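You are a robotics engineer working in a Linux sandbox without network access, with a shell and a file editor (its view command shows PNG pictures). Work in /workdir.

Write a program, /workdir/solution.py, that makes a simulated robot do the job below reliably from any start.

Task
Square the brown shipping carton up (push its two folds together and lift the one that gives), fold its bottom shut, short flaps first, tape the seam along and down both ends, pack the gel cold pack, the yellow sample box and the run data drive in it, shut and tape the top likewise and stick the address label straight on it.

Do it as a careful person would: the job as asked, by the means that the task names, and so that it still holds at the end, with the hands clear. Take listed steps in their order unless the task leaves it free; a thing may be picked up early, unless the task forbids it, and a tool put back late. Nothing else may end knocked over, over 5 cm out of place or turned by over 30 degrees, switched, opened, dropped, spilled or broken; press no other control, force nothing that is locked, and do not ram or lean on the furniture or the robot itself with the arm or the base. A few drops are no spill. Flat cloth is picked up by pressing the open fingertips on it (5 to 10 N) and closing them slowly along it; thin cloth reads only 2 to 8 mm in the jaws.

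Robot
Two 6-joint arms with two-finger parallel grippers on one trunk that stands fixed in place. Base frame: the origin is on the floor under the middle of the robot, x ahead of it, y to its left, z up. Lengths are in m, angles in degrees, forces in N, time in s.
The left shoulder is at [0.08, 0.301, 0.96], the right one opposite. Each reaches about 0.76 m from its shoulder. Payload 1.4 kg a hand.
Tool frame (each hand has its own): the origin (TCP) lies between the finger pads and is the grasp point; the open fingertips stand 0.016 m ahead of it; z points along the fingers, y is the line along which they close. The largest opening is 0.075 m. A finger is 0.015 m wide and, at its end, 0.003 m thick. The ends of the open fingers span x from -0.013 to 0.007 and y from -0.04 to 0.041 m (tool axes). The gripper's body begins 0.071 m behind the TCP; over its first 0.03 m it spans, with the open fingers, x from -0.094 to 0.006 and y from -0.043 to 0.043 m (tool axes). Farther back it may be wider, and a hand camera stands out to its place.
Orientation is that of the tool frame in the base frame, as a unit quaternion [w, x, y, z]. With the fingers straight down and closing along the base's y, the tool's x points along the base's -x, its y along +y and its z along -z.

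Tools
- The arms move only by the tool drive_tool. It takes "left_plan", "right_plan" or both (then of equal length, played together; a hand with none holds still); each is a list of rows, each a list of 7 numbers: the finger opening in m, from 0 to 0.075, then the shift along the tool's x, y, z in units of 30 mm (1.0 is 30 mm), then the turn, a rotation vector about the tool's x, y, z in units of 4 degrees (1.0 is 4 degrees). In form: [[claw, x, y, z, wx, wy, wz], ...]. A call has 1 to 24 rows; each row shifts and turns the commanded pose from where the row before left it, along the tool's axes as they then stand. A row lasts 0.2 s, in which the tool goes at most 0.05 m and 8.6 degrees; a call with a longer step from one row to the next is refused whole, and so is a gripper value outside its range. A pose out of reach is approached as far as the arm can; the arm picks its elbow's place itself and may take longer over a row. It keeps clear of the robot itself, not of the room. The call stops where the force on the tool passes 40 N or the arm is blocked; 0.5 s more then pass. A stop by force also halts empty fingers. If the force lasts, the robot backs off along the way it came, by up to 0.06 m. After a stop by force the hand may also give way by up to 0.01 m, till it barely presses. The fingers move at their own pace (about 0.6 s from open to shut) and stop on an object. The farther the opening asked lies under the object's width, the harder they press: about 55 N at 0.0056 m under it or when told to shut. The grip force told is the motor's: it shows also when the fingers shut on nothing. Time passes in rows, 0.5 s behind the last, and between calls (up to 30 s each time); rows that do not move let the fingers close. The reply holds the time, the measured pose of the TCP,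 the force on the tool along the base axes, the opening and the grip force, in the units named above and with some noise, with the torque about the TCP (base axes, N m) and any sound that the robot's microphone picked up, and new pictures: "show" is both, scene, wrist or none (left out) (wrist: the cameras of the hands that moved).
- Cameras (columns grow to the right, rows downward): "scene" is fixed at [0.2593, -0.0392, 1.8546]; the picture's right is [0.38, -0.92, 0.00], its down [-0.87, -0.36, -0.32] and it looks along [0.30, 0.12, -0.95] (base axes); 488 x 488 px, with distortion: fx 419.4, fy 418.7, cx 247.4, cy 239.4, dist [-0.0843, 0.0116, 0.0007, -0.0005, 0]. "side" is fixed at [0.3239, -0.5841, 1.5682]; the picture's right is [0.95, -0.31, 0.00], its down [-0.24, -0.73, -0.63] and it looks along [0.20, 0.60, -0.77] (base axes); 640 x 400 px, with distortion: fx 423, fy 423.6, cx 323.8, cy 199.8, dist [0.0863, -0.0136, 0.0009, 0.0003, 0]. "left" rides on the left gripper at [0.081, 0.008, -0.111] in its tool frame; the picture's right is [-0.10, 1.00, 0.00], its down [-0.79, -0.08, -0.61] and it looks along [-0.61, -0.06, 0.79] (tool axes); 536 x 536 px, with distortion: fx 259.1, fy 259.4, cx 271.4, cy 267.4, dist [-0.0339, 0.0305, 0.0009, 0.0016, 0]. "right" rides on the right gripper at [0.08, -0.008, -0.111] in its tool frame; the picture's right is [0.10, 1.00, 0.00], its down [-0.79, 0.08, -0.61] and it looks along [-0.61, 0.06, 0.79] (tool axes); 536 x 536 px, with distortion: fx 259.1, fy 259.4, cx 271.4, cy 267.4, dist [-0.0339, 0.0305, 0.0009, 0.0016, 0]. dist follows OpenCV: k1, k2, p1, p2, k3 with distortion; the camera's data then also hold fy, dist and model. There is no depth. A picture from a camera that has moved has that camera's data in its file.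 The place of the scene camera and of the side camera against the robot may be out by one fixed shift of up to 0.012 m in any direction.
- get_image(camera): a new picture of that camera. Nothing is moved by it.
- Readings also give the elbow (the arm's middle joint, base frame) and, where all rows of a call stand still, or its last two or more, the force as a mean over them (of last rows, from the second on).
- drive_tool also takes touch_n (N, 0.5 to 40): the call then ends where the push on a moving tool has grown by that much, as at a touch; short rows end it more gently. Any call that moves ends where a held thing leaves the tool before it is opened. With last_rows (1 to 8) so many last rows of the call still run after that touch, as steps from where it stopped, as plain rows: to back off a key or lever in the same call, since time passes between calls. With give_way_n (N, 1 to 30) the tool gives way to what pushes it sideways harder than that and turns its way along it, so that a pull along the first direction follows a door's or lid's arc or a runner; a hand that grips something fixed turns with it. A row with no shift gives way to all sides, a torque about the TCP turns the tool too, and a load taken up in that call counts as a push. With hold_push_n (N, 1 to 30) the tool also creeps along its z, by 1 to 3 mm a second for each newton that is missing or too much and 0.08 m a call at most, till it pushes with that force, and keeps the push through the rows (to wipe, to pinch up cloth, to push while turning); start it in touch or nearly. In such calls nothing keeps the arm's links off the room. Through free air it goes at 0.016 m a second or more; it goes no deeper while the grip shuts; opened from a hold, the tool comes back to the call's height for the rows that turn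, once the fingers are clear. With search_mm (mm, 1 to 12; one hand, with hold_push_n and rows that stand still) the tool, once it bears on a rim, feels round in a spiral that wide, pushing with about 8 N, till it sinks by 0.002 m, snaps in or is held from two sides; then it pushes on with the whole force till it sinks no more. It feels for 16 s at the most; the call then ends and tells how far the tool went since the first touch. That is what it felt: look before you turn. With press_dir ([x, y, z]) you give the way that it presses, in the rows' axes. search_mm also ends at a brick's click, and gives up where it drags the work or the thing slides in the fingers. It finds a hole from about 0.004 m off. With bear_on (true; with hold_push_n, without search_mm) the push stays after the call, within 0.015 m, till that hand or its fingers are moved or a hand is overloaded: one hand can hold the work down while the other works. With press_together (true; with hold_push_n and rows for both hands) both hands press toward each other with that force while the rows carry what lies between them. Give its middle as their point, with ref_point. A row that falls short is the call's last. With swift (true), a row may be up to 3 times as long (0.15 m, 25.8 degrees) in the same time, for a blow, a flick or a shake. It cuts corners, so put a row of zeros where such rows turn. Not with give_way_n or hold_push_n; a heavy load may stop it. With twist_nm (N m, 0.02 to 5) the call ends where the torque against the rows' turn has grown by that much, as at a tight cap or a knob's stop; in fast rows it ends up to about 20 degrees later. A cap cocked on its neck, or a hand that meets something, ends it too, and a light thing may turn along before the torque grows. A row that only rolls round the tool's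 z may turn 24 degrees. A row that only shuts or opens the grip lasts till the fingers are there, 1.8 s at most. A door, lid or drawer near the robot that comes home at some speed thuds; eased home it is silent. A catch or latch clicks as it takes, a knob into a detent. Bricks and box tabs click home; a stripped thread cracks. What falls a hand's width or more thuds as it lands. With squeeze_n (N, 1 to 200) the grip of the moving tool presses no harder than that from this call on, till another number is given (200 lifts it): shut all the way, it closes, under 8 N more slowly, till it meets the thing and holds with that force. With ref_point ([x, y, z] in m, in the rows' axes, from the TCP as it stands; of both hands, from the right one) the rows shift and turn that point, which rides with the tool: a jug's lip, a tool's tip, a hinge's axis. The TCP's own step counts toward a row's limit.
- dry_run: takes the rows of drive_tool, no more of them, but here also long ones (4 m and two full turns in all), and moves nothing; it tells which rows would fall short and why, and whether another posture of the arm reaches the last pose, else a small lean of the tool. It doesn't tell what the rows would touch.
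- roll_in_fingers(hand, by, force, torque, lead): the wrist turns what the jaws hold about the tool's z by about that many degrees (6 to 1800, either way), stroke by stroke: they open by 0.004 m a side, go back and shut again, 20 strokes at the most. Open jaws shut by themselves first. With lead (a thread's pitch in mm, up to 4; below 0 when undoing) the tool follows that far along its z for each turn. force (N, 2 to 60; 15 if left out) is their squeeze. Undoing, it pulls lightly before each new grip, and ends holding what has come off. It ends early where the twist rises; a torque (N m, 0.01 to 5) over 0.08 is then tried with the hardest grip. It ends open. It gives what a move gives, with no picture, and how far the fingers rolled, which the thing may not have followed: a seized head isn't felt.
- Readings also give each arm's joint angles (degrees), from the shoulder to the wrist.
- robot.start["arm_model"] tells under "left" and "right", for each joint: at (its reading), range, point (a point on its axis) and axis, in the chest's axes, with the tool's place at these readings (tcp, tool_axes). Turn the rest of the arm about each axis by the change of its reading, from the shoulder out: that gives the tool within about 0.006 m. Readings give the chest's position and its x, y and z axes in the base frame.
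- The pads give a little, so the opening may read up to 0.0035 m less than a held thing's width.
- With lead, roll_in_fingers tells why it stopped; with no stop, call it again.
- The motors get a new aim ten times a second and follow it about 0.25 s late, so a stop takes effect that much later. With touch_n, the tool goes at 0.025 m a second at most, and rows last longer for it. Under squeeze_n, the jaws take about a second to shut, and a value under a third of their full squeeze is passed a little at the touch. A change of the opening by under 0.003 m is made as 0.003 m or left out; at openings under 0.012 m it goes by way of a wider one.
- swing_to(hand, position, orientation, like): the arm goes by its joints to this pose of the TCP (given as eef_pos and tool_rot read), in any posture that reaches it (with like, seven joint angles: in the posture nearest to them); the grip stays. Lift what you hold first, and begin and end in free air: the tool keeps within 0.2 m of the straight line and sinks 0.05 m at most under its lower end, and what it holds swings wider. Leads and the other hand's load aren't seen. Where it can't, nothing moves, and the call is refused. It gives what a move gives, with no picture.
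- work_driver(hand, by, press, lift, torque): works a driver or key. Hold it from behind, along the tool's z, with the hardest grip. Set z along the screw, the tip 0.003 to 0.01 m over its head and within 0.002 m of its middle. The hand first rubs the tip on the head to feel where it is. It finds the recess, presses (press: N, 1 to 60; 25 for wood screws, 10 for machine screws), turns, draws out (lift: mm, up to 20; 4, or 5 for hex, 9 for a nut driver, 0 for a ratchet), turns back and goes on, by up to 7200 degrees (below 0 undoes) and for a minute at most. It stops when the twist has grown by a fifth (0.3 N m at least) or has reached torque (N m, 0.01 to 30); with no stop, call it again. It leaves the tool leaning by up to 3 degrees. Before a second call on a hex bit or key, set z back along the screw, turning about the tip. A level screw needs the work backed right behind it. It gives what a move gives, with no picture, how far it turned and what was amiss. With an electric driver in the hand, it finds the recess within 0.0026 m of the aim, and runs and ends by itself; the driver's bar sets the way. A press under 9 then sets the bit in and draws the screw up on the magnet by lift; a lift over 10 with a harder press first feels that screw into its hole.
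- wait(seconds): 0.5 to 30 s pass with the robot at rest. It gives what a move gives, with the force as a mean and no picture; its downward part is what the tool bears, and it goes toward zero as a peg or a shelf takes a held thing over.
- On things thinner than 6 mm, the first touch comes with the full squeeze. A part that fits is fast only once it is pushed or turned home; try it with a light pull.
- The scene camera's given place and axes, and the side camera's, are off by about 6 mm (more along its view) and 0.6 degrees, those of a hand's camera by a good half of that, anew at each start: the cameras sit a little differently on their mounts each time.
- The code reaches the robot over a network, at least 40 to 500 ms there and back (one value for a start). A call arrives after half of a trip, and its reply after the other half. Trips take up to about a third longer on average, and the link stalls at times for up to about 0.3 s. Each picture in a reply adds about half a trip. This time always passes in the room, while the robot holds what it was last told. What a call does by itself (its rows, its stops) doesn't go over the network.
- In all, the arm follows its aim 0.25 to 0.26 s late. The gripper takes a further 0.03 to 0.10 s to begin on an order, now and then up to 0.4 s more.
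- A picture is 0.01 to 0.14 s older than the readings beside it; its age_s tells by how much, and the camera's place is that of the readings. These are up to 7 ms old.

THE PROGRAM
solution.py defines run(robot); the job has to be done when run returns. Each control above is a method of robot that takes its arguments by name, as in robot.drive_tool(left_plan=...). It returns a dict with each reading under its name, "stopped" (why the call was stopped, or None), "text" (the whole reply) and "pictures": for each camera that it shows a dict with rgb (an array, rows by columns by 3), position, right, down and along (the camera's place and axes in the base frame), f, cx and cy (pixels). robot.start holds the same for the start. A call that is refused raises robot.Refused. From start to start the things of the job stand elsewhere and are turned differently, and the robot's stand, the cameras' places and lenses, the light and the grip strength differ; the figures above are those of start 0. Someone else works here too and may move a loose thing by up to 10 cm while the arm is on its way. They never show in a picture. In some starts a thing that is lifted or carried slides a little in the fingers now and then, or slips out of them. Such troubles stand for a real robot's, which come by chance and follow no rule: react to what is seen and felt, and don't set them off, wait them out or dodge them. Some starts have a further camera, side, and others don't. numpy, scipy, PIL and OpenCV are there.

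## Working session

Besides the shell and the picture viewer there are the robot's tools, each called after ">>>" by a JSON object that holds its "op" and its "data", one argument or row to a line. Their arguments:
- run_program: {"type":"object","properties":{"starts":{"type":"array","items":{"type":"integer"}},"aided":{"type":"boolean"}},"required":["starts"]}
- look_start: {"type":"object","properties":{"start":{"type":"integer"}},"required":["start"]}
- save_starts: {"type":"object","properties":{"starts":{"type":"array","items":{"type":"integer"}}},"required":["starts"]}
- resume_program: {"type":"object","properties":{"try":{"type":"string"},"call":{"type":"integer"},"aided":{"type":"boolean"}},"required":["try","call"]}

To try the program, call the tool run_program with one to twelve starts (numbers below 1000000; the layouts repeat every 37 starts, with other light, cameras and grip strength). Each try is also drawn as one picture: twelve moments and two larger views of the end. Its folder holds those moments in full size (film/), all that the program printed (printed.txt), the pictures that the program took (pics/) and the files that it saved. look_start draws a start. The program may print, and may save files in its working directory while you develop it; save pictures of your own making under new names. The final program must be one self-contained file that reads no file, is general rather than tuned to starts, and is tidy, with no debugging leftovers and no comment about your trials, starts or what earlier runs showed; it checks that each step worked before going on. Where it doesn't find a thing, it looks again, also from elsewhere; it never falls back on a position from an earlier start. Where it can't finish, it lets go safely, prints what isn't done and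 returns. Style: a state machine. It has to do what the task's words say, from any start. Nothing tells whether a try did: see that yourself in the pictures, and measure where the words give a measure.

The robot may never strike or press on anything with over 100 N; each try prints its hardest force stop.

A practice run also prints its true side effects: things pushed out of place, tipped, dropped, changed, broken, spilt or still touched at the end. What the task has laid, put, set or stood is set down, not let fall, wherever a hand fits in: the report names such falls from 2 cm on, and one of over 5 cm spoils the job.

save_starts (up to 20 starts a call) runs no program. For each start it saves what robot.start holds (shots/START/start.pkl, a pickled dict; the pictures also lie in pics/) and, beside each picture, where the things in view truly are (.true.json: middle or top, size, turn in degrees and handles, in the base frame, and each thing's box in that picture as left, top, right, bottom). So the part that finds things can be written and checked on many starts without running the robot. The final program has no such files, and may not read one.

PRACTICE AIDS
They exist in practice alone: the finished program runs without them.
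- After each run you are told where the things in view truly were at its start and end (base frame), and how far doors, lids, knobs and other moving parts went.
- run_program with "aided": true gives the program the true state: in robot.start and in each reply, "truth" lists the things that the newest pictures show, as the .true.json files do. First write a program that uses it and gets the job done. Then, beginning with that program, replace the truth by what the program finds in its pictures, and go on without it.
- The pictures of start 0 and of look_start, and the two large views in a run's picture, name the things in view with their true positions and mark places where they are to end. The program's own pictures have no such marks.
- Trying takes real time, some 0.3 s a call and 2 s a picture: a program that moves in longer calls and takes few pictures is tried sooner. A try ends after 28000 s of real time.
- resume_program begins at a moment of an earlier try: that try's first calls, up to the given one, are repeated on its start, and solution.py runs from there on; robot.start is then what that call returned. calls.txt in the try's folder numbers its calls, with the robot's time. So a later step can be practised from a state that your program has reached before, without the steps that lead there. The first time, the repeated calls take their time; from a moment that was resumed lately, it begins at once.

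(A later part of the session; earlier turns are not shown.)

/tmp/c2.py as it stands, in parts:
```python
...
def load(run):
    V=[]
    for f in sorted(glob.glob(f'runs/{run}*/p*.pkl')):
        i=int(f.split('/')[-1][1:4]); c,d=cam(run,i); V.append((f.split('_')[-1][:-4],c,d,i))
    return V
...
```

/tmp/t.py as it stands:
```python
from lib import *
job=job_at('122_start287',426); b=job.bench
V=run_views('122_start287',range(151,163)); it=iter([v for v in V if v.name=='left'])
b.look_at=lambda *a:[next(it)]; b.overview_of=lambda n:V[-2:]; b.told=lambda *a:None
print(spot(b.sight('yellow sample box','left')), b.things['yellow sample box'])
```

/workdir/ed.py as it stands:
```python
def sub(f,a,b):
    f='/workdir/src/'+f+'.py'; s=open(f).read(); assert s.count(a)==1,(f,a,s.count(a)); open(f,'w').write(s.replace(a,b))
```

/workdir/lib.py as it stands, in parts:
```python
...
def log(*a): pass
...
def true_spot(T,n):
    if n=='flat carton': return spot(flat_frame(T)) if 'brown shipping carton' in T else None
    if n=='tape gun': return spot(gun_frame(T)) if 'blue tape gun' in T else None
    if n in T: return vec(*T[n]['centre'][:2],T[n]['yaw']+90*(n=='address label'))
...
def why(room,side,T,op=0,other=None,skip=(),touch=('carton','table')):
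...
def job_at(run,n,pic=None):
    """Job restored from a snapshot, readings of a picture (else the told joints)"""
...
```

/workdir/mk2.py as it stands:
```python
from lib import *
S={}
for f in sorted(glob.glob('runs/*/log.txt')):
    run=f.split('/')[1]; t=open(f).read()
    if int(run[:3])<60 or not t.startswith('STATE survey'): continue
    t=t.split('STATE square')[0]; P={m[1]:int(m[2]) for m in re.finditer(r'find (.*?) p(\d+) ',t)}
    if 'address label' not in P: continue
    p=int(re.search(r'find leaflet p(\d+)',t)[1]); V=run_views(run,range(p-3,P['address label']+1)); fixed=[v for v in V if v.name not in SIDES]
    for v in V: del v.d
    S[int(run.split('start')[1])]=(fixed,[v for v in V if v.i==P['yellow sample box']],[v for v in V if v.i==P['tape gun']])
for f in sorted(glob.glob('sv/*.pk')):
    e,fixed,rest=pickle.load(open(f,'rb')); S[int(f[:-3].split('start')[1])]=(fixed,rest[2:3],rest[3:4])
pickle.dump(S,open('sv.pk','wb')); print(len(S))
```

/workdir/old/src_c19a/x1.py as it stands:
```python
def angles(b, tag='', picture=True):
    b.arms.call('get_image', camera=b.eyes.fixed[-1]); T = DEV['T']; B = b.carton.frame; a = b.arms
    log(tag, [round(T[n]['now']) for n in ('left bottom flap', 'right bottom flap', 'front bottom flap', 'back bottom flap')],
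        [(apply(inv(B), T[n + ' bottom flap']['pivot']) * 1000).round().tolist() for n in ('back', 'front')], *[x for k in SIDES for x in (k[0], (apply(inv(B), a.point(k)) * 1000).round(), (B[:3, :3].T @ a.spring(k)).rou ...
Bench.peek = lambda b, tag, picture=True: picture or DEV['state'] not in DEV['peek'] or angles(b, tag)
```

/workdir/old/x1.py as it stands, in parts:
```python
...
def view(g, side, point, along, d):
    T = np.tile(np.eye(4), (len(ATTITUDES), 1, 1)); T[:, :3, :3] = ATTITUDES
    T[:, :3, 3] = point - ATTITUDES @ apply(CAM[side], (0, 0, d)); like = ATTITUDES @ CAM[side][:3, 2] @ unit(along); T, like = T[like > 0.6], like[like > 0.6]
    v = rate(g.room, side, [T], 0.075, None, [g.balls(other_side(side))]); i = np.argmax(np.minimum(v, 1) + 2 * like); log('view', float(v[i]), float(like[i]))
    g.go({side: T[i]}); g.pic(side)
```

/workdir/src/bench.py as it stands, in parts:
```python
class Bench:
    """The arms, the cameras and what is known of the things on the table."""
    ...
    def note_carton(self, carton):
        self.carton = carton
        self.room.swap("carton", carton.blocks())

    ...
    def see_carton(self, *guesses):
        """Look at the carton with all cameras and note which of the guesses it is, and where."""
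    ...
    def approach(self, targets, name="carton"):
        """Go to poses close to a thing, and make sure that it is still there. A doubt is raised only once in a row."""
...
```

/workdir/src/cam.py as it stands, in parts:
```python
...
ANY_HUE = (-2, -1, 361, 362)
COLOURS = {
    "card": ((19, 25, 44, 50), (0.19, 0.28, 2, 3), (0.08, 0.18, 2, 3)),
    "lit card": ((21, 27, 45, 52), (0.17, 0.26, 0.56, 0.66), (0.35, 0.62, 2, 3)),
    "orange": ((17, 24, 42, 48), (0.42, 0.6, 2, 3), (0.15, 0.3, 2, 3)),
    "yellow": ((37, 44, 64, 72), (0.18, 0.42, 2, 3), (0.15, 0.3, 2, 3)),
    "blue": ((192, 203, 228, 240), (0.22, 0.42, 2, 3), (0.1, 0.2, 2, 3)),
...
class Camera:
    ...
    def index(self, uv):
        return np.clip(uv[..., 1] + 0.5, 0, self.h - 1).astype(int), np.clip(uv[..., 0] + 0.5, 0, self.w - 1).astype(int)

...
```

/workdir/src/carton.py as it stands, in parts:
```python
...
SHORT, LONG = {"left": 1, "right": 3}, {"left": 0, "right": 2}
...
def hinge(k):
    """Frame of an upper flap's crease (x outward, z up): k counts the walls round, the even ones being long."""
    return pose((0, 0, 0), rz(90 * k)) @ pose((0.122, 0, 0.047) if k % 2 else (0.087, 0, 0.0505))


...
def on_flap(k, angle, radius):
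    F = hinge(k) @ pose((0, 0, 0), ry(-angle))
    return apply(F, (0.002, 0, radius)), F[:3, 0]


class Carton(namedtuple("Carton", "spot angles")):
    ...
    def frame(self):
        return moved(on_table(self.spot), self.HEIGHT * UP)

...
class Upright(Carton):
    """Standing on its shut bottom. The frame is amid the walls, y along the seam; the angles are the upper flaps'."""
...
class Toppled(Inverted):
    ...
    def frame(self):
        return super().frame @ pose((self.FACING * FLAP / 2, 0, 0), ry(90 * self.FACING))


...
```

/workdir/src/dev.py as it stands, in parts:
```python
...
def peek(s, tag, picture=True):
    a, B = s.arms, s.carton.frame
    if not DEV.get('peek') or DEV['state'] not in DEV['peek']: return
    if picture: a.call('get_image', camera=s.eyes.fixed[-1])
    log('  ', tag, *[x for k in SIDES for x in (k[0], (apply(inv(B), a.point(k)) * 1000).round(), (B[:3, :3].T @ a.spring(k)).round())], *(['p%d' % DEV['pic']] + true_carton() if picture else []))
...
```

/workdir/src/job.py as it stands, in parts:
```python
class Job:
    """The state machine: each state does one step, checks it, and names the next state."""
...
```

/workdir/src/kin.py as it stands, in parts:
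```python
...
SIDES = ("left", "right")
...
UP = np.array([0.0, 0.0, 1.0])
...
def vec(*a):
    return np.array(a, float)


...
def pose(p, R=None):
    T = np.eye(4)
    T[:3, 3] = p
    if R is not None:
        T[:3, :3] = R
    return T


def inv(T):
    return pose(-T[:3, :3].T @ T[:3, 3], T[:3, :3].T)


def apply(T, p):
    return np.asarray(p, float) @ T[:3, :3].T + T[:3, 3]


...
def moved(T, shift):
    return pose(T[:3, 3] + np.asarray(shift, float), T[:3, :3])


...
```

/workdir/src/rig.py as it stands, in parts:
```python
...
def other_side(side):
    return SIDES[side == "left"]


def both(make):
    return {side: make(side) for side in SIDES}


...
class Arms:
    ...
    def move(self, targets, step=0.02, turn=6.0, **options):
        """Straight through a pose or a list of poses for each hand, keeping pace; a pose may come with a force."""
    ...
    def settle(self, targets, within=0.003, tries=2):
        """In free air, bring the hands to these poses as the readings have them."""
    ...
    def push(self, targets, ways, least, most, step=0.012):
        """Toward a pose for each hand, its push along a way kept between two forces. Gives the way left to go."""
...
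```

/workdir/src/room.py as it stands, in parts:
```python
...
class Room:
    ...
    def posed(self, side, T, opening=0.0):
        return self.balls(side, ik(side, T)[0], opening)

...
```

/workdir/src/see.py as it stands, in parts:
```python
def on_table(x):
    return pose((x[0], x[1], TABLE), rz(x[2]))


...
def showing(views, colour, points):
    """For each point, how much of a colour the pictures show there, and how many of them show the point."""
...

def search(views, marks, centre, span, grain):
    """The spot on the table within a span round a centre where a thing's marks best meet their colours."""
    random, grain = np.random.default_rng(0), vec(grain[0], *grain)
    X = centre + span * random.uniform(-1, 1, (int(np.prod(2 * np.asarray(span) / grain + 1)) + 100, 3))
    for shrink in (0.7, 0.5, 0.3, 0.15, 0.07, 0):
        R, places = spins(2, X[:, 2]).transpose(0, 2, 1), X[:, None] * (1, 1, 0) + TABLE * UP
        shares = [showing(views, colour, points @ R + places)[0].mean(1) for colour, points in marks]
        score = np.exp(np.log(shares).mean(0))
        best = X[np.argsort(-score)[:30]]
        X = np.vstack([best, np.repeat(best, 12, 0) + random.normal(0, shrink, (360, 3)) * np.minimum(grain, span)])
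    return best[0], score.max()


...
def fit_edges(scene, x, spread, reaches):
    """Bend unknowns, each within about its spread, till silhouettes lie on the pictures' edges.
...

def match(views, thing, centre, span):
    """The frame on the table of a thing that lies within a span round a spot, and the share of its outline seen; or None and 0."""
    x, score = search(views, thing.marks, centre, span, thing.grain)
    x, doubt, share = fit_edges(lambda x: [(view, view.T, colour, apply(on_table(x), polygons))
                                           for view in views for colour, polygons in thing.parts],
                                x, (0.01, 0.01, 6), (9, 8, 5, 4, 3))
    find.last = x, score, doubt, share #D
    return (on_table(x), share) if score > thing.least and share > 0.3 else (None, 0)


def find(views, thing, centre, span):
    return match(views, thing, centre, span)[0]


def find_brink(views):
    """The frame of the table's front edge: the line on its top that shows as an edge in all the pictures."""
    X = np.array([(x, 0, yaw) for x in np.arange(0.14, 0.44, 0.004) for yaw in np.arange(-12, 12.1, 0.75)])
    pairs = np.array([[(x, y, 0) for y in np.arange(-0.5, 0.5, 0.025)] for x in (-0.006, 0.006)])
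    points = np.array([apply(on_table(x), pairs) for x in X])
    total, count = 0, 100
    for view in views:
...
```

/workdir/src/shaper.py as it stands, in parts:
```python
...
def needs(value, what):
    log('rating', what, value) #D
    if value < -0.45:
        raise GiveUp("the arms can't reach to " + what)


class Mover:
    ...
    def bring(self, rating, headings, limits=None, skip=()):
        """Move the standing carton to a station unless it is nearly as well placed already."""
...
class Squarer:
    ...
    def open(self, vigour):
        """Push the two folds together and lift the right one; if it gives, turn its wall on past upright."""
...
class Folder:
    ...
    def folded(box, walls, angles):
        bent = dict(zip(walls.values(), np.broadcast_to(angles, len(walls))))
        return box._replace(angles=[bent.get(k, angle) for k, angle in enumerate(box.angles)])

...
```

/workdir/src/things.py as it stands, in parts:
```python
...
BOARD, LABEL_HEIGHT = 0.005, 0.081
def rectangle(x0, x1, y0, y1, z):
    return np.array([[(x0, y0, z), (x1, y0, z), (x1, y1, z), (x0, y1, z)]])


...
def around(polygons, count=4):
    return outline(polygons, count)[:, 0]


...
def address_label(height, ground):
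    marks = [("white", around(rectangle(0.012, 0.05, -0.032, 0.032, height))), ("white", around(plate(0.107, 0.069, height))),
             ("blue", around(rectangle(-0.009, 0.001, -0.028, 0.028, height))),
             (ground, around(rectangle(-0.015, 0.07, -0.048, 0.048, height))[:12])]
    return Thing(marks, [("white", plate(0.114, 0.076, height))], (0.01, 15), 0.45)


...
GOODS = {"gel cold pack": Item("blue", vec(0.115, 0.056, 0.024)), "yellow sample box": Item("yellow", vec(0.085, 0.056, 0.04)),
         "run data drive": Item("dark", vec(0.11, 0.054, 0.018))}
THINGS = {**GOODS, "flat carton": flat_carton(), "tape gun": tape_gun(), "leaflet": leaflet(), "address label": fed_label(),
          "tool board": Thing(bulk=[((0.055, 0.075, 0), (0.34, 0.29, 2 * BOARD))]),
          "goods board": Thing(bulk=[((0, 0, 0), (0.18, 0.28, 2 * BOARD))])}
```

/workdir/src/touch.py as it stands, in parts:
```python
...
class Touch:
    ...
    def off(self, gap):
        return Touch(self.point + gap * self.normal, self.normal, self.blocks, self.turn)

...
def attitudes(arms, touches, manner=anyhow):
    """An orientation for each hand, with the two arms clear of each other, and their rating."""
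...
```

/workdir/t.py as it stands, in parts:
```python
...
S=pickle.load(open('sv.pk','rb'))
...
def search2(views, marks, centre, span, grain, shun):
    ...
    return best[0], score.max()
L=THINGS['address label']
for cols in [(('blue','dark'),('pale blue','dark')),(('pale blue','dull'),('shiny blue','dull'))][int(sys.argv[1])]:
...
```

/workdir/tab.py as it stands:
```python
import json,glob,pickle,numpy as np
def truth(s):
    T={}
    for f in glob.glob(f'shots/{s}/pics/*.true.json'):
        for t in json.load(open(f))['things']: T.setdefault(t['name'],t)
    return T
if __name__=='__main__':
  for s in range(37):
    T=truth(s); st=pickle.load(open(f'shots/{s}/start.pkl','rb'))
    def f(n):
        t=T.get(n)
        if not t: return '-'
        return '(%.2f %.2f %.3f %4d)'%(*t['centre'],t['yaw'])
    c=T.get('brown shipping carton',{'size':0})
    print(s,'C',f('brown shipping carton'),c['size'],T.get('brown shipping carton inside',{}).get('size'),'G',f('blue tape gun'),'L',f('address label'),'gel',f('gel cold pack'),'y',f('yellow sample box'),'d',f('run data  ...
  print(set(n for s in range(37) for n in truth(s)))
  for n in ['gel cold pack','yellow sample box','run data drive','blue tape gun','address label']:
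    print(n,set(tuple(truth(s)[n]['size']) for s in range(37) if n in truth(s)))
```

```bash
cd /workdir; PYTHONPATH=. python3 - <<'E'
from ed import sub
sub('cam','''    "plain": (ANY''','''    "dull": (ANY_HUE, (-1, 0, 0.25, 0.4), (-1, 0, 0.5, 0.9)),
    "plain": (ANY''')
sub('things','def address_label(height, ground):','def address_label(height, stripe, ground, least):')
sub('things','("blue", around(rectangle(-0.009','(stripe, around(rectangle(-0.009')
sub('things','(0.01, 15), 0.45)','(0.01, 15), least)')
sub('things','address_label(LABEL_HEIGHT, "dark")','address_label(LABEL_HEIGHT, "shiny blue", "dull", 0.55)')
sub('things','address_label(0.105, "card")','address_label(0.105, "blue", "card", 0.45)')
E
python3 - <<'E'
s=open('/workdir/t.py').read(); s=s[:s.index("L=THINGS")]+'''
for n in [['address label','gel cold pack'],['tape gun','run data drive','yellow sample box']][int(sys.argv[1])]:
    L=THINGS[n]; o=[]; c,sp=(vec(.45,.5,0),vec(.3,.3,90)) if n in GOODS else (vec(.42,-.36,0),vec(.27,.3,50))
    for s,(fixed,g,near) in S.items():
        t=true_spot(truth(s%37),n); V=fixed+(g if n in GOODS else near)
        if t is None:
            find(V,L,c,sp); t=find.last[0]
        find(V,L,t,vec(.01,.01,5)); _,a,_,sa=find.last; x,b=search2(V,L.marks,c,sp,(.017,25),t); find(V,L,x,vec(1e-4,1e-4,1e-4)); o.append((round(a-b,2),round(a,2),round(sa,2),round(b,2),round(find.last[3],2),s))
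        for v in V: v.maps={}
    A=np.array(o); print(n,len(o),'true',np.percentile(A[:,1],(0,10,50)),'sh',np.percentile(A[:,2],(0,10,50)),'false',np.percentile(A[:,3],(50,90,100)),'sh',np.percentile(A[:,4],(50,90,100)),np.array(sorted(o)[:6]).tolist(),flush=True)
'''
open('/workdir/t.py','w').write(s)
E
export OMP_NUM_THREADS=1; time (python3 t.py 0 > o0 2>&1 & python3 t.py 1 > o1 2>&1; wait); cat o0 o1; sed -n 190,290p src/packer.py
```

```text
address label 102 true [0.6  0.7  0.79] sh [0.47 0.58 0.72] false [0.5   0.599 0.68 ] sh [0.31  0.518 0.71 ] [[-0.01, 0.66, 0.54, 0.67, 0.31, 227.0], [0.04, 0.7, 0.62, 0.66, 0.32, 178.0], [0.08, 0.6, 0.59, 0.52, 0.45, 82.0], [0.09, 0.77, 0.68, 0.68, 0.44, 2.0], [0.1, 0.69, 0.58, 0.59, 0.19, 106.0], [0.11, 0.74, 0.7, 0.63, 0.54, 206.0]]
gel cold pack 102 true [0.59  0.631 0.725] sh [0.39  0.571 0.73 ] false [0.44  0.489 0.54 ] sh [0.23 0.34 0.81] [[0.12, 0.64, 0.63, 0.52, 0.2, 46.0], [0.14, 0.59, 0.51, 0.45, 0.25, 40.0], [0.15, 0.6, 0.58, 0.45, 0.02, 245.0], [0.15, 0.66, 0.59, 0.51, 0.34, 262.0], [0.15, 0.66, 0.79, 0.5, 0.19, 236.0], [0.18, 0.61, 0.53, 0.43, 0.13, 85.0]]
tape gun 102 true [0.47  0.551 0.725] sh [0.36 0.54 0.73] false [0.45 0.56 0.71] sh [0.305 0.83  0.96 ] [[-0.01, 0.7, 0.74, 0.71, 0.4, 96.0], [0.01, 0.53, 0.83, 0.53, 0.53, 301.0], [0.04, 0.49, 0.84, 0.45, 0.8, 289.0], [0.05, 0.56, 0.9, 0.51, 0.58, 280.0], [0.09, 0.51, 0.59, 0.42, 0.26, 49.0], [0.09, 0.51, 0.87, 0.42, 0.24, 295.0]]
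run data drive 102 true [0.61 0.67 0.74] sh [0.28  0.401 0.575] false [0.6  0.63 0.72] sh [0.11  0.199 0.47 ] [[-0.09, 0.63, 0.53, 0.72, 0.47, 154.0], [-0.02, 0.65, 0.44, 0.67, 0.24, 85.0], [0.0, 0.61, 0.52, 0.61, 0.11, 2.0], [0.01, 0.64, 0.4, 0.63, 0.05, 43.0], [0.02, 0.67, 0.65, 0.65, 0.1, 301.0], [0.04, 0.66, 0.51, 0.63, 0.13, 136.0]]
yellow sample box 102 true [0.51 0.59 0.66] sh [0.46 0.57 0.72] false [0.43 0.48 0.54] sh [0.135 0.238 0.43 ] [[0.06, 0.54, 0.63, 0.48, 0.16, 236.0], [0.06, 0.6, 0.76, 0.54, 0.24, 290.0], [0.09, 0.59, 0.51, 0.5, 0.19, 85.0], [0.1, 0.53, 0.58, 0.44, 0.18, 247.0], [0.1, 0.54, 0.46, 0.44, 0.43, 40.0], [0.1, 0.57, 0.46, 0.46, 0.04, 245.0]]
        T, way = T.copy(), T[..., :2, 2]
        T[..., :2, 3] -= by * way / np.linalg.norm(way, axis=-1, keepdims=True)
        return pose(up * UP) @ T

    def plan_draw(self):
        """Rating, the best pinch in the label's frame, and the hand's way: before the label, at it, and off the feeder."""
        F, (yaw, pitch) = moved(self.bench.places["address label"], LABEL_HEIGHT * UP), self.OPTIONS.T
        stacks = [F @ pose((-out, 0, up)) @ self.PINCHES for out, up in ((0, 0), (0.01, 0.02), (0.01, 0.05), (0.01, 0.1))]
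        stacks.insert(0, self.back(stacks[0], 0.04))
        value = rate(self.room, "right", stacks, 0.045, touch=("address label",))
        i = np.argmax(np.minimum(value, 0.3) + pitch / 80 - (yaw > 0) / 10 - np.abs(np.abs(yaw) - 70) / 500)
        return value[i], self.PINCHES[i], [stack[i] for stack in stacks]

    @staticmethod
    def seat(pinch):
        return pose((-0.042, 0, TOP), rz(90 * np.sign(pinch[1, 3])))

    def plan(self, box, pinch):
        """Rating, the right hand's pose with the label in its seat, and the left hand's touches with its orientation."""
        room, T = self.room.empty_handed(), box.frame @ self.seat(pinch) @ pinch
        stacks = [self.back(T[None], *shift) for shift in ((0, 0.1), (0, 0.008), (0.05, 0.016))]
        reach = rate(room, "right", stacks, 0.015, skip=("carton",))[0]
        dabs = [box.touch(apply(self.seat(pinch), (*point, 0)), UP) for point in self.DABS]
        others = [room.posed("right", stacks[i][0]) for i in (1, 2, 2, 2)]
        R, value, _ = candidates(room, "left", dabs[:4], self.arms.at("left")[:3, :3], end_on, others)
        return min(reach, value[0]), T, dabs, R[0]

    def hold(self, pinch):
        self.pinch = pinch
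        self.bench.take_up("right", "label", inv(pinch), [(x, 0, z, 0.04) for x, z in ((-0.02, -0.015), (0.015, -0.035))])

    def draw(self):
        """Lift the label till it comes off, at which it slides out and turns a little."""
        arms = self.arms
        self.bench.sight("address label", "right")
        value, pinch, path = self.plan_draw()
        needs(value, "take the label")
        arms.claw["right"] = 0.045
        self.bench.approach({"right": path[0]}, "address label")
        arms.settle({"right": path[0]})
        arms.settle({"right": path[1]})
        arms.grip("right", 0.0, squeeze_n=30)
        arms.hold(0.5)
        self.told('pinched') #D
        for T in path[2:]:
            arms.move({"right": T}, 0.008)
        self.told('out') #D
        self.hold(pose(1.16 * pinch[:3, 3], rz(-4 * np.sign(pinch[1, 3])) @ pinch[:3, :3]))

    def on_feeder(self):
        place = spot(self.bench.places["address label"])
        return find(self.bench.overview_of("address label"), THINGS["address label"], place, vec(0.03, 0.03, 20)) is not None

    def on_carton(self):
        """The frame in which the label lies on the carton, against that of its seat, or None."""
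        B = self.bench.carton.frame
        seat = B @ self.seat(self.pinch)
        for swerve, dip in ((0, 60), (30, 50)):
            views = self.bench.look_at(seat[:3, 3], ["left"], 0.3, swerve, dip) + self.bench.eyes.overview()
            for view in views:
                view.clear &= ~view.cover(apply(B, plate(0.05, 2 * END, TOP)))
            F = find(views, laid_label(np.sign(self.pinch[1, 3])), spot(seat), vec(0.03, 0.02, 30))
            log('label seen', F is not None and spot(inv(seat) @ F), find.last[1], find.last[3]); self.told('true') #D
            if F is not None:
                return inv(on_table(spot(seat))) @ F
        return None

    def lay(self, slack):
        """Let the label down till it lies flat in the parted jaws; it holds only once pressed. Lift it again if it is askew."""
        arms, (value, T, _, _) = self.arms, self.plan(self.bench.carton, self.pinch)
        needs(value, "stick the label on")
        arms.claw["right"] = 0.0
        self.bench.approach({"right": self.back(T, 0, 0.1)})
        arms.settle({"right": self.back(T, 0, 0.1)})
        arms.move({"right": self.back(T, 0, 0.008)}, 0.008)
        arms.carry("right")
        arms.grip("right", 0.012)
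        miss = self.on_carton()
        if miss is not None and (np.abs(spot(miss)) < slack * vec(0.02, 0.006, 3)).all():
            return True
        arms.grip("right", 0.0)
        arms.move({"right": self.back(T, 0, 0.1)}, 0.008)
        self.hold(self.pinch if miss is None else inv(miss) @ self.pinch)
        if miss is None and self.on_feeder():
            self.bench.let_go("right", 0.045)
        return False

    def stick(self):
        """Hold the label down with the left hand while the right one leaves it, then press it on all over."""
        arms, (_, T, dabs, R) = self.arms, self.plan(self.bench.carton, self.pinch)
        arms.claw["left"] = 0.0
        arms.go({"left": dabs[0].off(0.03).pose(R)}, 0.7)
        arms.move({"left": [dabs[0].pose(R), dabs[0].pressed(R, 8)]}, 0.008)
        if "right" in self.bench.held:
            self.bench.let_go("right", 0.015)
            arms.move({"right": [self.back(T, 0.01, 0.014), self.back(T, 0.05, 0.016)]}, 0.008)
        presses = [[dab.off(0.02).pose(R), dab.pose(R), *[dab.pressed(R, 8)] * 3, dab.pose(R), dab.off(0.02).pose(R)] for dab in dabs]
        arms.move({"left": sum(presses, [])[5:]}, 0.012)
real	1m45.047s
user	2m4.956s
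sys	0m16.358s
```

```bash
cd /workdir; sed -i "s/    for v in V: del v.d/    for v in fixed: v.T=v.place(V[-1].d['mount'][v.name])\n    for v in V: del v.d/" mk2.py; ./p mk2.py; PYTHONPATH=. python3 - <<'E'
from ed import sub
sub('see','''def search(views, marks, centre, span, grain):
    """The spot on the table within a span round a centre where a thing's marks best meet their colours."""''','''def search(views, marks, centre, span, grain, shunned=()):
    """The spot within a span round a centre, and away from some others, where a thing's marks best meet their colours."""''')
sub('see','''        score = np.exp(np.log(shares).mean(0))
''','''        score = np.exp(np.log(shares).mean(0)) * np.prod([np.hypot(*(X - x).T[:2]) > 0.06 for x in shunned], 0)
''')
s=open('src/see.py').read(); a=s.index('def match('); b=s.index('def find(')
s=s[:a]+'''def match(views, thing, centre, span):
    """The frame on the table of a thing that lies within a span round a spot, and how well it fits; or None and 0.
    While its outline is in doubt, the next likeliest spots are tried too."""
    def scene(x):
        return [(view, view.T, colour, apply(on_table(x), polygons)) for view in views for colour, polygons in thing.parts]

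    found, merit, tried = None, 0, []
    while merit < 0.5 and len(tried) < (4 if max(span[:2]) > 0.06 else 1):
        start, score = search(views, thing.marks, centre, span, thing.grain, tried)
        x, doubt, share = fit_edges(scene, start, (0.01, 0.01, 6), (9, 8, 5, 4, 3))
        if not tried or score > thing.least and share > 0.3 and score * share > merit: find.last = x, score, doubt, share #D
        if score < thing.least:
            break
        if share > 0.3 and score * share > merit:
            found, merit = on_table(x), score * share
        tried.append(start)
    return found, merit


'''+s[b:]
open('src/see.py','w').write(s)
E
cat > t.py <<'E'
from lib import *
import sys,time
S=pickle.load(open('sv.pk','rb'))
for n in [['address label','gel cold pack'],['tape gun','run data drive','yellow sample box']][int(sys.argv[1])]:
    L=THINGS[n]; o=[]; c,sp=(vec(.45,.5,0),vec(.3,.3,90)) if n in GOODS else (vec(.42,-.36,0),vec(.27,.3,50)); t0=time.time()
    for s,(fixed,g,near) in S.items():
        t=true_spot(truth(s%37),n); V=fixed+(g if n in GOODS else near)
        if n in('gel cold pack','yellow sample box') and s%3: continue
        F,m=match(V,L,c,sp); x,a,_,sa=find.last; e=0 if t is None else np.linalg.norm((x-t)[:2]); o.append((round(m,2),round(a,2),round(sa,2),round(e,3),s))
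        for v in V: v.maps={}
    A=np.array(o); print(n,len(o),'score',np.percentile(A[:,1],(0,2,10,50)),'sh',np.percentile(A[:,2],(0,10,50)),np.array(sorted(o)[:4]).tolist(),'BAD',A[A[:,3]>.012].tolist(),round(time.time()-t0),flush=True)
E
export OMP_NUM_THREADS=1; time (python3 t.py 0 > o0 2>&1 & python3 t.py 1 > o1 2>&1; wait); cat o0 o1; grep -n "doubt" src/*.py | cut -c1-140
```

```text
102
address label 102 score [0.73 0.77 0.81 0.88] sh [0.73 0.82 0.95] [[0.56, 0.77, 0.73, 0.001, 227.0], [0.57, 0.73, 0.78, 0.003, 288.0], [0.57, 0.74, 0.78, 0.002, 301.0], [0.61, 0.78, 0.78, 0.003, 222.0]] BAD [] 50
gel cold pack 28 score [0.69  0.695 0.7   0.81 ] sh [0.63  0.766 0.89 ] [[0.44, 0.7, 0.63, 0.003, 273.0], [0.47, 0.69, 0.69, 0.002, 39.0], [0.49, 0.7, 0.71, 0.007, 96.0], [0.58, 0.72, 0.81, 0.002, 285.0]] BAD [] 13
tape gun 102 score [0.47  0.49  0.561 0.79 ] sh [0.7   0.771 0.88 ] [[0.37, 0.47, 0.79, 0.003, 299.0], [0.38, 0.55, 0.7, 0.003, 273.0], [0.4, 0.54, 0.75, 0.005, 94.0], [0.4, 0.56, 0.71, 0.0, 195.0]] BAD [] 36
run data drive 102 score [0.67 0.68 0.71 0.78] sh [0.39  0.551 0.68 ] [[0.3, 0.75, 0.4, 0.001, 298.0], [0.3, 0.76, 0.39, 0.004, 74.0], [0.34, 0.7, 0.48, 0.005, 43.0], [0.34, 0.72, 0.48, 0.005, 212.0]] BAD [] 84
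yellow sample box 28 score [0.61  0.632 0.66  0.73 ] sh [0.68  0.781 0.91 ] [[0.42, 0.61, 0.7, 0.005, 39.0], [0.44, 0.65, 0.68, 0.001, 96.0], [0.51, 0.66, 0.76, 0.002, 285.0], [0.54, 0.68, 0.79, 0.003, 273.0]] BAD [] 15
src/bench.py:12:        self.carton, self.brink, self.doubted = None, None, False
src/bench.py:177:        """Go to poses close to a thing, and make sure that it is still there. A doubt is raised only once in a row."""
src/bench.py:183:        self.doubted = best > 1.1 * here and not self.doubted
src/bench.py:184:        if self.doubted:
src/dev.py:29:    x, score, doubt, share = find.last; t = true_spot(n); e = None if t is None else vec(*(x - t)[:2] * 1000, wrap(x[2] - t[2]
src/see.py:77:    scene(x) lists (view, its pose, colour, polygons). Gives the unknowns, the doubt left in each, and the share of
src/see.py:96:    doubt = np.sqrt(np.diag(np.linalg.inv(J.T * w @ J + np.eye(len(x))))) * spread
src/see.py:97:    return x, doubt, ((weight > 0) & (np.abs(miss) < 2.5)).sum() / max(len(miss), 1)
src/see.py:102:    While its outline is in doubt, the next likeliest spots are tried too."""
src/see.py:109:        x, doubt, share = fit_edges(scene, start, (0.01, 0.01, 6), (9, 8, 5, 4, 3))
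src/see.py:110:        if not tried or score > thing.least and share > 0.3 and score * share > merit: find.last = x, score, doubt, share #D
real	2m15.336s
user	2m30.238s
sys	0m19.393s
```

```bash
cd /workdir; cat > t.py <<'E'
from lib import *
S=pickle.load(open('sv.pk','rb'))
COLOURS['pale blue']=((192,203,228,240),(0.14,0.3,2,3),(0.1,0.2,2,3))
COLOURS['or2']=((17, 24, 42, 48), (0.36, 0.52, 2, 3), (0.15, 0.3, 2, 3))
L=THINGS['tape gun']; o=[]
for s,(fixed,g,near) in S.items():
    t=true_spot(truth(s%37),'tape gun'); V=fixed+near
    if t is None: continue
    F=on_table(t); m=L.marks
    o.append([showing(V,c,apply(F,p))[0].mean() for c,p in [*m,('pale blue',m[0][1]),('or2',m[1][1]),('pale blue',m[2][1])]]+[s])
    b=apply(F,around(rectangle(-.05,.05,.045,.06,.005))); o[-1]+=[showing(near,c,b)[0].mean() for c in('blue','pale blue')]
    for v in V: v.maps={}
A=np.array(o); print(A[np.argsort(A[:,:3].prod(1))[:8]].round(2)); print(np.percentile(A,(0,50,90,100),axis=0).round(2))
E
./p t.py; grep -n "fit_edges\|\"orange\"\|shiny blue" src/*.py | cut -c1-170
```

```text
[[  0.51   0.26   0.53   0.73   0.42   0.72 299.     0.08   0.08]
 [  0.43   0.35   0.62   0.63   0.37   0.76 289.     0.08   0.08]
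 [  0.48   0.36   0.59   0.76   0.4    0.78  79.     0.08   0.08]
 [  0.57   0.4    0.5    0.72   0.53   0.64 301.     0.08   0.08]
 [  0.5    0.37   0.64   0.76   0.41   0.85 295.     0.08   0.08]
 [  0.69   0.35   0.59   0.84   0.51   0.88  49.     0.08   0.08]
 [  0.56   0.45   0.57   0.71   0.5    0.8   94.     0.08   0.08]
 [  0.56   0.48   0.54   0.77   0.62   0.78 273.     0.08   0.08]]
[[  0.43   0.26   0.5    0.51   0.37   0.64   1.     0.08   0.08]
 [  0.84   0.69   0.81   0.9    0.78   0.91 207.     0.08   0.08]
 [  0.91   0.89   0.91   0.94   0.91   0.94 294.2    0.11   0.16]
 [  0.93   0.92   0.93   0.94   0.93   0.94 304.     0.33   0.33]]
src/cam.py:8:    "orange": ((17, 24, 42, 48), (0.42, 0.6, 2, 3), (0.15, 0.3, 2, 3)),
src/cam.py:11:    "shiny blue": ((192, 203, 232, 245), (0.06, 0.14, 2, 3), (0.1, 0.2, 2, 3)),
src/carton.py:137:    x, _, share = fit_edges(scene, np.r_[start, guess.angles, 0], [0.02, 0.02, 8, *[8] * len(guess.angles), 0.05], (28, 16, 9, 5, 4))
src/eyes.py:84:        x, _, share = fit_edges(scene, np.r_[spot(carton), np.zeros(len(spread) - 3)], spread, (45, 30, 16, 8, 4, 4))
src/see.py:74:def fit_edges(scene, x, spread, reaches):
src/see.py:109:        x, doubt, share = fit_edges(scene, start, (0.01, 0.01, 6), (9, 8, 5, 4, 3))
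src/taper.py:81:        x, _, share = fit_edges(lambda x: [(view, view.T, "shiny blue", apply(T @ nudge(x), hub))],
src/taper.py:99:        gain, rim = (view.like("orange") + view.like("blue") - 0.4 * (1 - view.like("white"))) * view.clear, prism(roll, -0.024)
src/things.py:79:    marks = [("blue", around(disc(0.13, 0.027, 0.059, 0.027))), ("orange", around(disc(0.13, 0.027, 0.058, 0.046))),
src/things.py:96:    return address_label(LABEL_HEIGHT, "shiny blue", "dull", 0.55)._replace(bulk=bulk)
```

```bash
cd /workdir; PYTHONPATH=. python3 - <<'E'
from ed import sub
sub('cam','''    "shiny blue"''','''    "pale blue": ((192, 203, 228, 240), (0.14, 0.3, 2, 3), (0.1, 0.2, 2, 3)),
    "shiny blue"''')
sub('things','marks = [("blue", around(disc','marks = [("pale blue", around(disc')
sub('things','("blue", around(rectangle(-0.05, 0.06','("pale blue", around(rectangle(-0.05, 0.06')
sub('things','(0.015, 12), 0.42, bulk','(0.015, 12), 0.45, bulk')
sub('things','"dull", 0.55)','"dull", 0.6)')
sub('carton','x, _, share = fit_edges','x, share = fit_edges')
sub('eyes','x, _, share = fit_edges','x, share = fit_edges')
sub('taper','x, _, share = fit_edges','x, share = fit_edges')
sub('see','x, doubt, share = fit_edges','x, share = fit_edges')
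sub('see','x, score, doubt, share #D','x, score, 0, share #D')
sub('see','''Gives the unknowns, the doubt left in each, and the share of
    the visible silhouettes that lies on an edge.''','''Gives the unknowns and the share of the visible silhouettes
    that lies on an edge.''')
sub('see','''    doubt = np.sqrt(np.diag(np.linalg.inv(J.T * w @ J + np.eye(len(x))))) * spread
    return x, doubt, (''','''    return x, (''')
E
sed -n 76,86p src/taper.py; cat src/room.py | sed -n 1,75p; sed -n 1,75p src/kin.py
```

```text
    def seen_shift(self, grasp, spread):
        """How far the gun is off a grasp, by the hub of its roll; the hand sees this only the other way round."""
        view, T = self.bench.eyes.look("right")[0], self.arms.at("right")
        hub = apply(inv(grasp), THINGS["tape gun"].parts[0][1] - 0.034 * UP)
        x, share = fit_edges(lambda x: [(view, view.T, "shiny blue", apply(T @ nudge(x), hub))],
                                np.zeros(6), spread, (60, 40, 25, 12, 6, 4, 3))
        if np.abs(x / vec(.002, .002, .002, 1, 1, 1)).max() > 1 or share < 0.9: log('gun shift', (x[:3] * 1000).round(), x[3:].round(1), share) #D
        return x * (share > 0.55)

    def measure(self):


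# The balls at the square end of the gripper's body, whose corners stand out of them.
HEEL = slice(10, 12)


def hand_balls(opening):
    """Balls (x, y, z, radius in the tool frame) that fill the gripper; the first four are the fingers' ends."""
    y = opening / 2
    pairs = [(-0.003, y + 0.002, 0.008, 0.008), (-0.010, y + 0.002, -0.015, 0.014), (-0.008, y, -0.048, 0.016),
             (-0.05, y, -0.054, 0.021), (-0.018, 0.019, -0.090, 0.027), (-0.070, 0.019, -0.090, 0.027)]
    balls = [(x, s * side, z, r) for x, side, z, r in pairs for s in (1, -1)]
    return np.array(balls + [(-0.044, 0, -0.125, 0.036), (0.081, 0, -0.111, 0.021), (0.03, 0, -0.122, 0.014)])


def apart(some, others):
    """Least gap between two sets of balls, for each row of their centres."""
    a, a_radii, b, b_radii = map(np.float32, (*some, *others))
    squares = (a * a).sum(2)[:, :, None] + (b * b).sum(2)[:, None] - 2 * a @ b.transpose(0, 2, 1)
    return (np.sqrt(np.abs(squares)) - (a_radii[:, None] + b_radii)).min((1, 2))


def shy(balls):
    """The robot keeps its arms some way from each other, but for the fingers' ends."""
    centres, radii = balls
    return centres, radii + np.r_[[0] * 4, [0.009] * 11, [0] * (len(radii) - 26), [0.015] * 11]


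class Room:
    """What stands around the arms, as named blocks, and how far the arms keep from it."""

    def __init__(self):
        self.blocks = {}
        self.put("stand", pose((0.03, 0, 0.82)), (0.28, 0.88, 0.085))
        self.put("pole", pose((-0.07, 0, 1.4)), (0.07, 0.07, 1.0))
        self.load = {side: np.zeros((0, 4)) for side in SIDES}
        self.fence_pole()

    def fence_pole(self):
        """The robot keeps its right wrist some way off the pole, and judges that by its own readings."""
        true, read = (arm_points("right", vec(95, 4, 130, -50, 135, 0), faults)[3][0] for faults in (FAULTS["right"], AS_READ))
        self.put("pole's fence", pose(vec(-0.057, 0, 1.4) + true - read), (0.08, 0.08, 1.0))

    def put(self, name, T, size):
        self.blocks[name] = (np.float32(inv(T)[:3]), np.float32(size)[:, None] / 2)

    def drop(self, *prefixes):
        self.blocks = {name: b for name, b in self.blocks.items() if not name.startswith(prefixes)}

    def swap(self, prefix, blocks):
        self.drop(prefix)
        for i, (T, size) in enumerate(blocks):
            self.put("%s %d" % (prefix, i), T, size)

    def empty_handed(self):
        """A copy to plan in, with nothing held."""
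        room = Room()
        room.blocks = dict(self.blocks)
        return room

    def balls(self, side, Q, opening):
        shoulder, elbow, pitch, wrist, T, motor = arm_points(side, Q)
        hand = np.vstack([hand_balls(opening), self.load[side]])
        links = [motor, wrist, pitch] + [elbow + (pitch - elbow) * t for t in (0, 0.25, 0.5, 0.75)]
        links += [shoulder + (elbow - shoulder) * t for t in (0.72, 0.48, 0.24, 0)]
        centres = hand[:, :3] @ T[:, :3, :3].transpose(0, 2, 1) + T[:, None, :3, 3]
        radii = np.r_[hand[:, 3], 0.034, 0.043, 0.043, 0.05, 0.042, 0.036, 0.036, 0.04, 0.04, 0.04, 0.052]
        return np.concatenate([centres, np.stack(links, 1)], 1), radii

    def posed(self, side, T, opening=0.0):
        return self.balls(side, ik(side, T)[0], opening)

    def distance(self, points, skip=()):
        """Signed distance of points from the nearest block."""
        columns = np.ascontiguousarray(points.reshape(-1, 3).T, np.float32)
import math
import re
from collections import Counter, namedtuple

import numpy as np
import cv2
from scipy.spatial.transform import Rotation

SIDES = ("left", "right")
SIGN = {"left": 1.0, "right": -1.0}
UP = np.array([0.0, 0.0, 1.0])
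Q_LOW = np.array([-148.0, -88.0, 2.0, -88.0, 2.0, -118.0])
Q_HIGH = np.array([173.0, 118.0, 175.0, 88.0, 178.0, 118.0])
STIFFNESS = np.array([80.0, 80.0, 80.0, 10.0, 10.0, 10.0])
STICTION = np.array([0.22, 0.6, 0.5, 0.55, 0.3, 0.3])
TIP = np.array([0.0, 0.0, 0.016])
WRIST_TO_TCP = np.array([0.044, 0.0, 0.1663])
TABLE = 0.74

# How far each arm's base (shift, turn) and joint zeros lie from what its readings assume; measured at the start.
FAULTS = {side: np.zeros(12) for side in SIDES}
AS_READ = np.zeros(12)


def vec(*a):
    return np.array(a, float)


def unit(v):
    v = np.asarray(v, float)
    return v / np.linalg.norm(v)


def rot(axis, deg):
    return Rotation.from_rotvec(unit(axis) * math.radians(deg)).as_matrix()


def rx(deg):
    c, s = math.cos(math.radians(deg)), math.sin(math.radians(deg))
    return np.array([[1, 0, 0], [0, c, -s], [0, s, c]])


def ry(deg):
    c, s = math.cos(math.radians(deg)), math.sin(math.radians(deg))
    return np.array([[c, 0, s], [0, 1, 0], [-s, 0, c]])


def rz(deg):
    c, s = math.cos(math.radians(deg)), math.sin(math.radians(deg))
    return np.array([[c, -s, 0], [s, c, 0], [0, 0, 1]])


def rotvec(R):
    return Rotation.from_matrix(R).as_rotvec()


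def from_rotvec(v):
    return Rotation.from_rotvec(v).as_matrix()


def angle_of(R):
    return math.degrees(math.acos(max(-1.0, min(1.0, (np.trace(R) - 1) / 2))))


def wrap(deg, period=360.0):
    return (deg + period / 2) % period - period / 2


def pose(p, R=None):
    T = np.eye(4)
    T[:3, 3] = p
    if R is not None:
        T[:3, :3] = R
    return T
```

```bash
cd /workdir; PYTHONPATH=. python3 - <<'E'
from ed import sub
sub('taper','''hub))],
                                np.zeros(6)''','''hub))],
                             np.zeros(6)''')
sub('touch','''def end_on(''','''def hooked(x, y, z):
    """The fingers reach down behind an edge, with their straight sides toward it."""
    return (x > 0.6) & (np.abs(z) < 0.3)


def end_on(''')
sub('shaper','''    def see_outcome(''','''    def plan_spread(self, box):
        def touch(side, angle):
            point, normal = on_flap(LONG[side], angle, 0.062)
            return self.folded(box, LONG, angle).touch(point - 0.004 * normal, -hinge(LONG[side])[:3, 0])

        R, value = attitudes(self.arms, both(lambda side: [touch(side, 0).off(0.02), touch(side, -45)]), hooked)
        return value, lambda angle, gap=0.0, up=0.0: both(lambda side: moved(touch(side, angle).off(gap).pose(R[side]), up * UP))

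    def spread(self, by):
        """A long flap that leans in bars the short ones; so both long flaps are bent out from within."""
        arms, box = self.arms, self.bench.carton
        value, hands = self.plan_spread(box)
        needs(value, "spread the flaps")
        arms.claw = both(lambda side: 0.0)
        self.bench.approach(hands(0, 0.025, 0.05))
        arms.settle(hands(0, 0.025, 0.04))
        arms.move(hands(0, 0.025), 0.012)
        for angle in np.maximum(np.arange(0, -by - 20, -10), -by):
            arms.push(hands(angle), both(lambda side: (box.frame @ hinge(LONG[side]))[:3, 0]), 1, 12)
            self.bench.peek(angle) #D
        arms.move(hands(-by / 2), 0.012)
        arms.move(both(lambda side: [hands(-10, 0.02, up)[side] for up in (0, 0.06)]), 0.012)
        self.bench.see_carton(self.folded(box, LONG, -8))

    def see_outcome(''')
E
cat > t.py <<'E'
from lib import *
import time
t=open('runs/118_start291/log.txt').read(); n=int(re.findall(r'STATE short_flaps #(\d+)',t[t.index('STATE pack'):])[0])
job=job_at('118_start291',n); print(job.bench.carton)
for x in [(.38,.09,23),(.36,.05,10),(.36,.05,30),(.40,.05,40),(.45,.08,30),(.36,.0,50),(.42,.0,50),(.36,0,70),(.42,0,70),(.46,0,70),(.42,.08,60)]:
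    box=Upright(vec(*x),(0,)*4); v,h=job.folder.plan_spread(box); H=h(0,.025,.04); job.bench.note_carton(box); r=job.bench.room
    print(x,round(v,2),[(box.frame[:3,:3].T@H[k][:3,2]).round(2) for k in SIDES],[why(r,k,H[k],0,r.posed(other_side(k),H[other_side(k)])) for k in SIDES])
E
./p t.py
```

```text
Upright(spot=array([ 0.415,  0.015, 32.   ]), angles=array([ 0.741, -0.076,  1.463,  1.841]))
(0.38, 0.09, 23) 0.68 [array([-0.04, -0.76, -0.64]), array([-0.13,  0.32, -0.94])] [(array([  18.,   -1.,  124.,   20.,   55., -100.]), 18, [(0.017, 'other'), (0.055, 'carton 1', 'fb')]), (array([41., 48., 47., 85., 69., 68.]), 3, [(0.017, 'other'), (0.07, 'carton 5', 'fb')])]
(0.36, 0.05, 10) 0.95 [array([-0.08, -0.76, -0.64]), array([-0.  ,  0.34, -0.94])] [(array([ 23.,   8., 110.,  32.,  50., -91.]), 27, [(0.018, 'other'), (0.042, 'carton 1', 'cam')]), (array([42., 25., 83., 60., 72., 66.]), 28, [(0.018, 'other'), (0.069, 'carton 5', 'fb')])]
(0.36, 0.05, 30) 0.98 [array([ 0.07, -0.76, -0.64]), array([ 0.11,  0.32, -0.94])] [(array([ 32.,  -7., 132.,   5.,  75., -74.]), 43, [(0.017, 'other'), (0.052, 'carton 1', 'cam')]), (array([39., 23., 85., 60., 72., 63.]), 28, [(0.017, 'other'), (0.065, 'carton 5', 'fb')])]
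(0.4, 0.05, 40) 1.0 [array([ 0.21, -0.61, -0.77]), array([ 0.13,  0.63, -0.77])] [(array([ 39.,   2., 122.,  15.,  97., -94.]), 24, [(0.019, 'other'), (0.063, 'carton 5', 'body')]), (array([32., 42., 60., 74., 50., -3.]), 14, [(0.019, 'other'), (0.058, 'carton 5', 'fb')])]
(0.45, 0.08, 30) 0.98 [array([ 0.07, -0.76, -0.64]), array([ 0.11,  0.32, -0.94])] [(array([ 21.,   9., 115.,  10.,  67., -83.]), 35, [(0.017, 'other'), (0.052, 'carton 1', 'cam')]), (array([35., 49., 43., 77., 71., 59.]), 11, [(0.017, 'other'), (0.065, 'carton 5', 'fb')])]
(0.36, 0.0, 50) 0.99 [array([ 0.1 , -0.63, -0.77]), array([ 0.22,  0.26, -0.94])] [(array([ 50.,   1., 122.,  16., 105., -84.]), 34, [(0.017, 'other'), (0.063, 'carton 1', 'fb')]), (array([32., 20., 88., 63., 71., 35.]), 25, [(0.017, 'other'), (0.064, 'carton 5', 'fb')])]
(0.42, 0.0, 50) 1.0 [array([ 0.1 , -0.63, -0.77]), array([ 0.26,  0.42, -0.87])] [(array([ 42.,  13., 104.,  21.,  99., -51.]), 67, [(0.015, 'other'), (0.066, 'carton 1', 'fb')]), (array([24., 35., 68., 71., 60., 20.]), 17, [(0.015, 'other'), (0.059, 'carton 5', 'fb')])]
(0.36, 0, 70) 0.87 [array([ 0.29, -0.57, -0.77]), array([ 0.23,  0.44, -0.87])] [(array([ 60.,  15., 105.,  38., 129., -60.]), 49, [(0.017, 'other'), (0.051, 'carton 5', 'body')]), (array([29., 38., 64., 84., 60., -3.]), 4, [(0.017, 'other'), (0.06, 'carton 5', 'fb')])]
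(0.42, 0, 70) 0.39 [array([-0.06, -0.16, -0.98]), array([ 0.09, -0.86, -0.5 ])] [(array([ 37.,  43.,  48.,  77.,  92., -25.]), 11, [(-0.001, 'other'), (0.072, 'carton 1', 'fb')]), (array([ 56.,  17., 105.,  26., 144.,  18.]), 34, [(-0.001, 'other'), (0.025, 'carton 5', 'cam')])]
(0.46, 0, 70) 0.99 [array([-0.04, -0.76, -0.64]), array([ 0.29,  0.17, -0.94])] [(array([ 41.,  12., 112.,   5., 106., -48.]), 63, [(0.02, 'other'), (0.055, 'carton 1', 'fb')]), (array([ 27.,  50.,  38.,  85.,  70., -10.]), 3, [(0.02, 'other'), (0.067, 'carton 5', 'fb')])]
(0.42, 0.08, 60) 0.89 [array([ 0.09, -0.76, -0.64]), array([ 0.26,  0.22, -0.94])] [(array([ 34.,  -2., 128.,   3., 100., -53.]), 47, [(0.011, 'other'), (0.051, 'carton 1', 'cam')]), (array([37., 49., 41., 79., 72., 20.]), 9, [(0.011, 'other'), (0.066, 'carton 5', 'fb')])]
```

```bash
cd /workdir; PYTHONPATH=. python3 - <<'E'
from ed import sub
sub('job','''        lacks = np.maximum(151''','''        if reached.max() < 45:
            return "spread_flaps"
        lacks = np.maximum(151''')
sub('job','''    def free_jut(self):''','''    def spread_flaps(self):
        box = self.bench.carton
        self.mover.bring(lambda x: self.folder.plan_spread(box._replace(spot=x))[0], range(-10, 41, 5))
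        self.folder.spread(min(55, 28 + 8 * self.visits["spread_flaps"]))
        return "short_flaps"

    def free_jut(self):''')
E
cat d.sh b.sh src/x1.py; grep -h -A12 "flat to" runs/118_start291/log.txt runs/118_start287/log.txt | cut -c1-200 | head -40
```

```text
#!/bin/bash
# d.sh [-r RUN@CALL] "python kwargs for dev_run"
cd /workdir; S=None
if [ "$1" = -r ]; then S=$(python3 -c "
import glob,zlib,base64;r,n='$2'.split('@');print(repr(base64.b64encode(zlib.compress(open(sorted(glob.glob('runs/%s*/s%04d_*.pk'%(r,int(n))),key=__import__('os').path.getmtime)[-1],'rb').read())).decode()))"); shift 2; fi
printf '\ndef run(robot): dev_run(robot, %s, %s)\n' "$S" "$1" > /tmp/run.py; ./b.sh $2 /tmp/run.py
#!/bin/sh
# b.sh [extra files]: dev build with logging
cd /workdir/src; cat $(cat order) dev.py > ../solution.py; cd ..; [ $# -gt 0 ] && cat "$@" >> solution.py; python3 -m py_compile solution.py
def probe(job):
    a = job.arms; DEV['n'] = 418
    a.told, a.sent = both(a.joints), both(lambda k: read_pose(a.reply, k)); a.unsure.update(SIDES)
    job.bench.note_carton(job.bench.carton._replace(spot=vec(0.415, 0.035, 38))); job.broken_off = 'pack'
    return 'recover'
Job.probe = probe
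_drag = Packer.drag
def drag(s, name, *a): log('drag', *a); _drag(s, name, *a); s.told(name)
Packer.drag = drag
flat to [0.422, 0.153, 3.644] [0.42, 0.16, 8.0] 0.375
rating move the flat carton 1.0
glance carton p26 0.874 0.872
SEE p30 Tube [0.42, 0.155, 5.952] [4.0] 0.83 sk 0 | front [0.421, 0.154, 6.0] wall 2
glance carton p34 0.892 0.889
SEE p38 Tube [0.441, -0.005, 6.509] [66.0] 0.89 sk 0 | front [0.44, -0.001, 6.0] wall 64
STATE square #89 sim 168 real 364 cpu 7
rating square the carton 0.279
glance carton p42 0.822 0.82
[-1.3, 4.6, 15.1]
SEE p46 Tube [0.443, 0.002, 7.323] [91.0] 0.88 sk 0 | front [0.442, 0.004, 7.0] wall 91
STATE square #108 sim 216 real 478 cpu 9
STATE stand_up #108 sim 216 real 478 cpu 9
--
flat to [0.399, 0.094, 21.492] [0.4, 0.1, 20.0] 0.375
glance carton p26 0.849 0.847
SEE p30 Tube [0.464, -0.053, 19.882] [67.0] 0.87 sk 0 | front [0.462, -0.052, 20.0] wall 66
STATE square #74 sim 136 real 295 cpu 6
rating square the carton 1.0
glance carton p34 0.735 0.735
[-2.1, 6.3, 14.5]
SEE p38 Tube [0.465, -0.039, 22.796] [91.0] 0.89 sk 0 | front [0.464, -0.039, 23.0] wall 91
STATE square #94 sim 181 real 403 cpu 8
STATE stand_up #94 sim 181 real 403 cpu 8
station [0.45, -0.02, 20.0] 0.908
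rating stand the carton up 0.98
glance carton p41 0.726 0.745
```

```bash
cd /workdir; cat > src/x1.py <<'E'
_square = Job.square
def square(job): _square(job); return 'stand_up'
Job.square = square
_peek = Bench.peek
Bench.peek = lambda s, tag, picture=True: _peek(s, tag, isinstance(tag, tuple) and tag[1] in (0, 0.003, 0.013, 0.027))
E
./d.sh "stop=('stand_up',), peek=('square',)" src/x1.py
```

```text
(no output)
```

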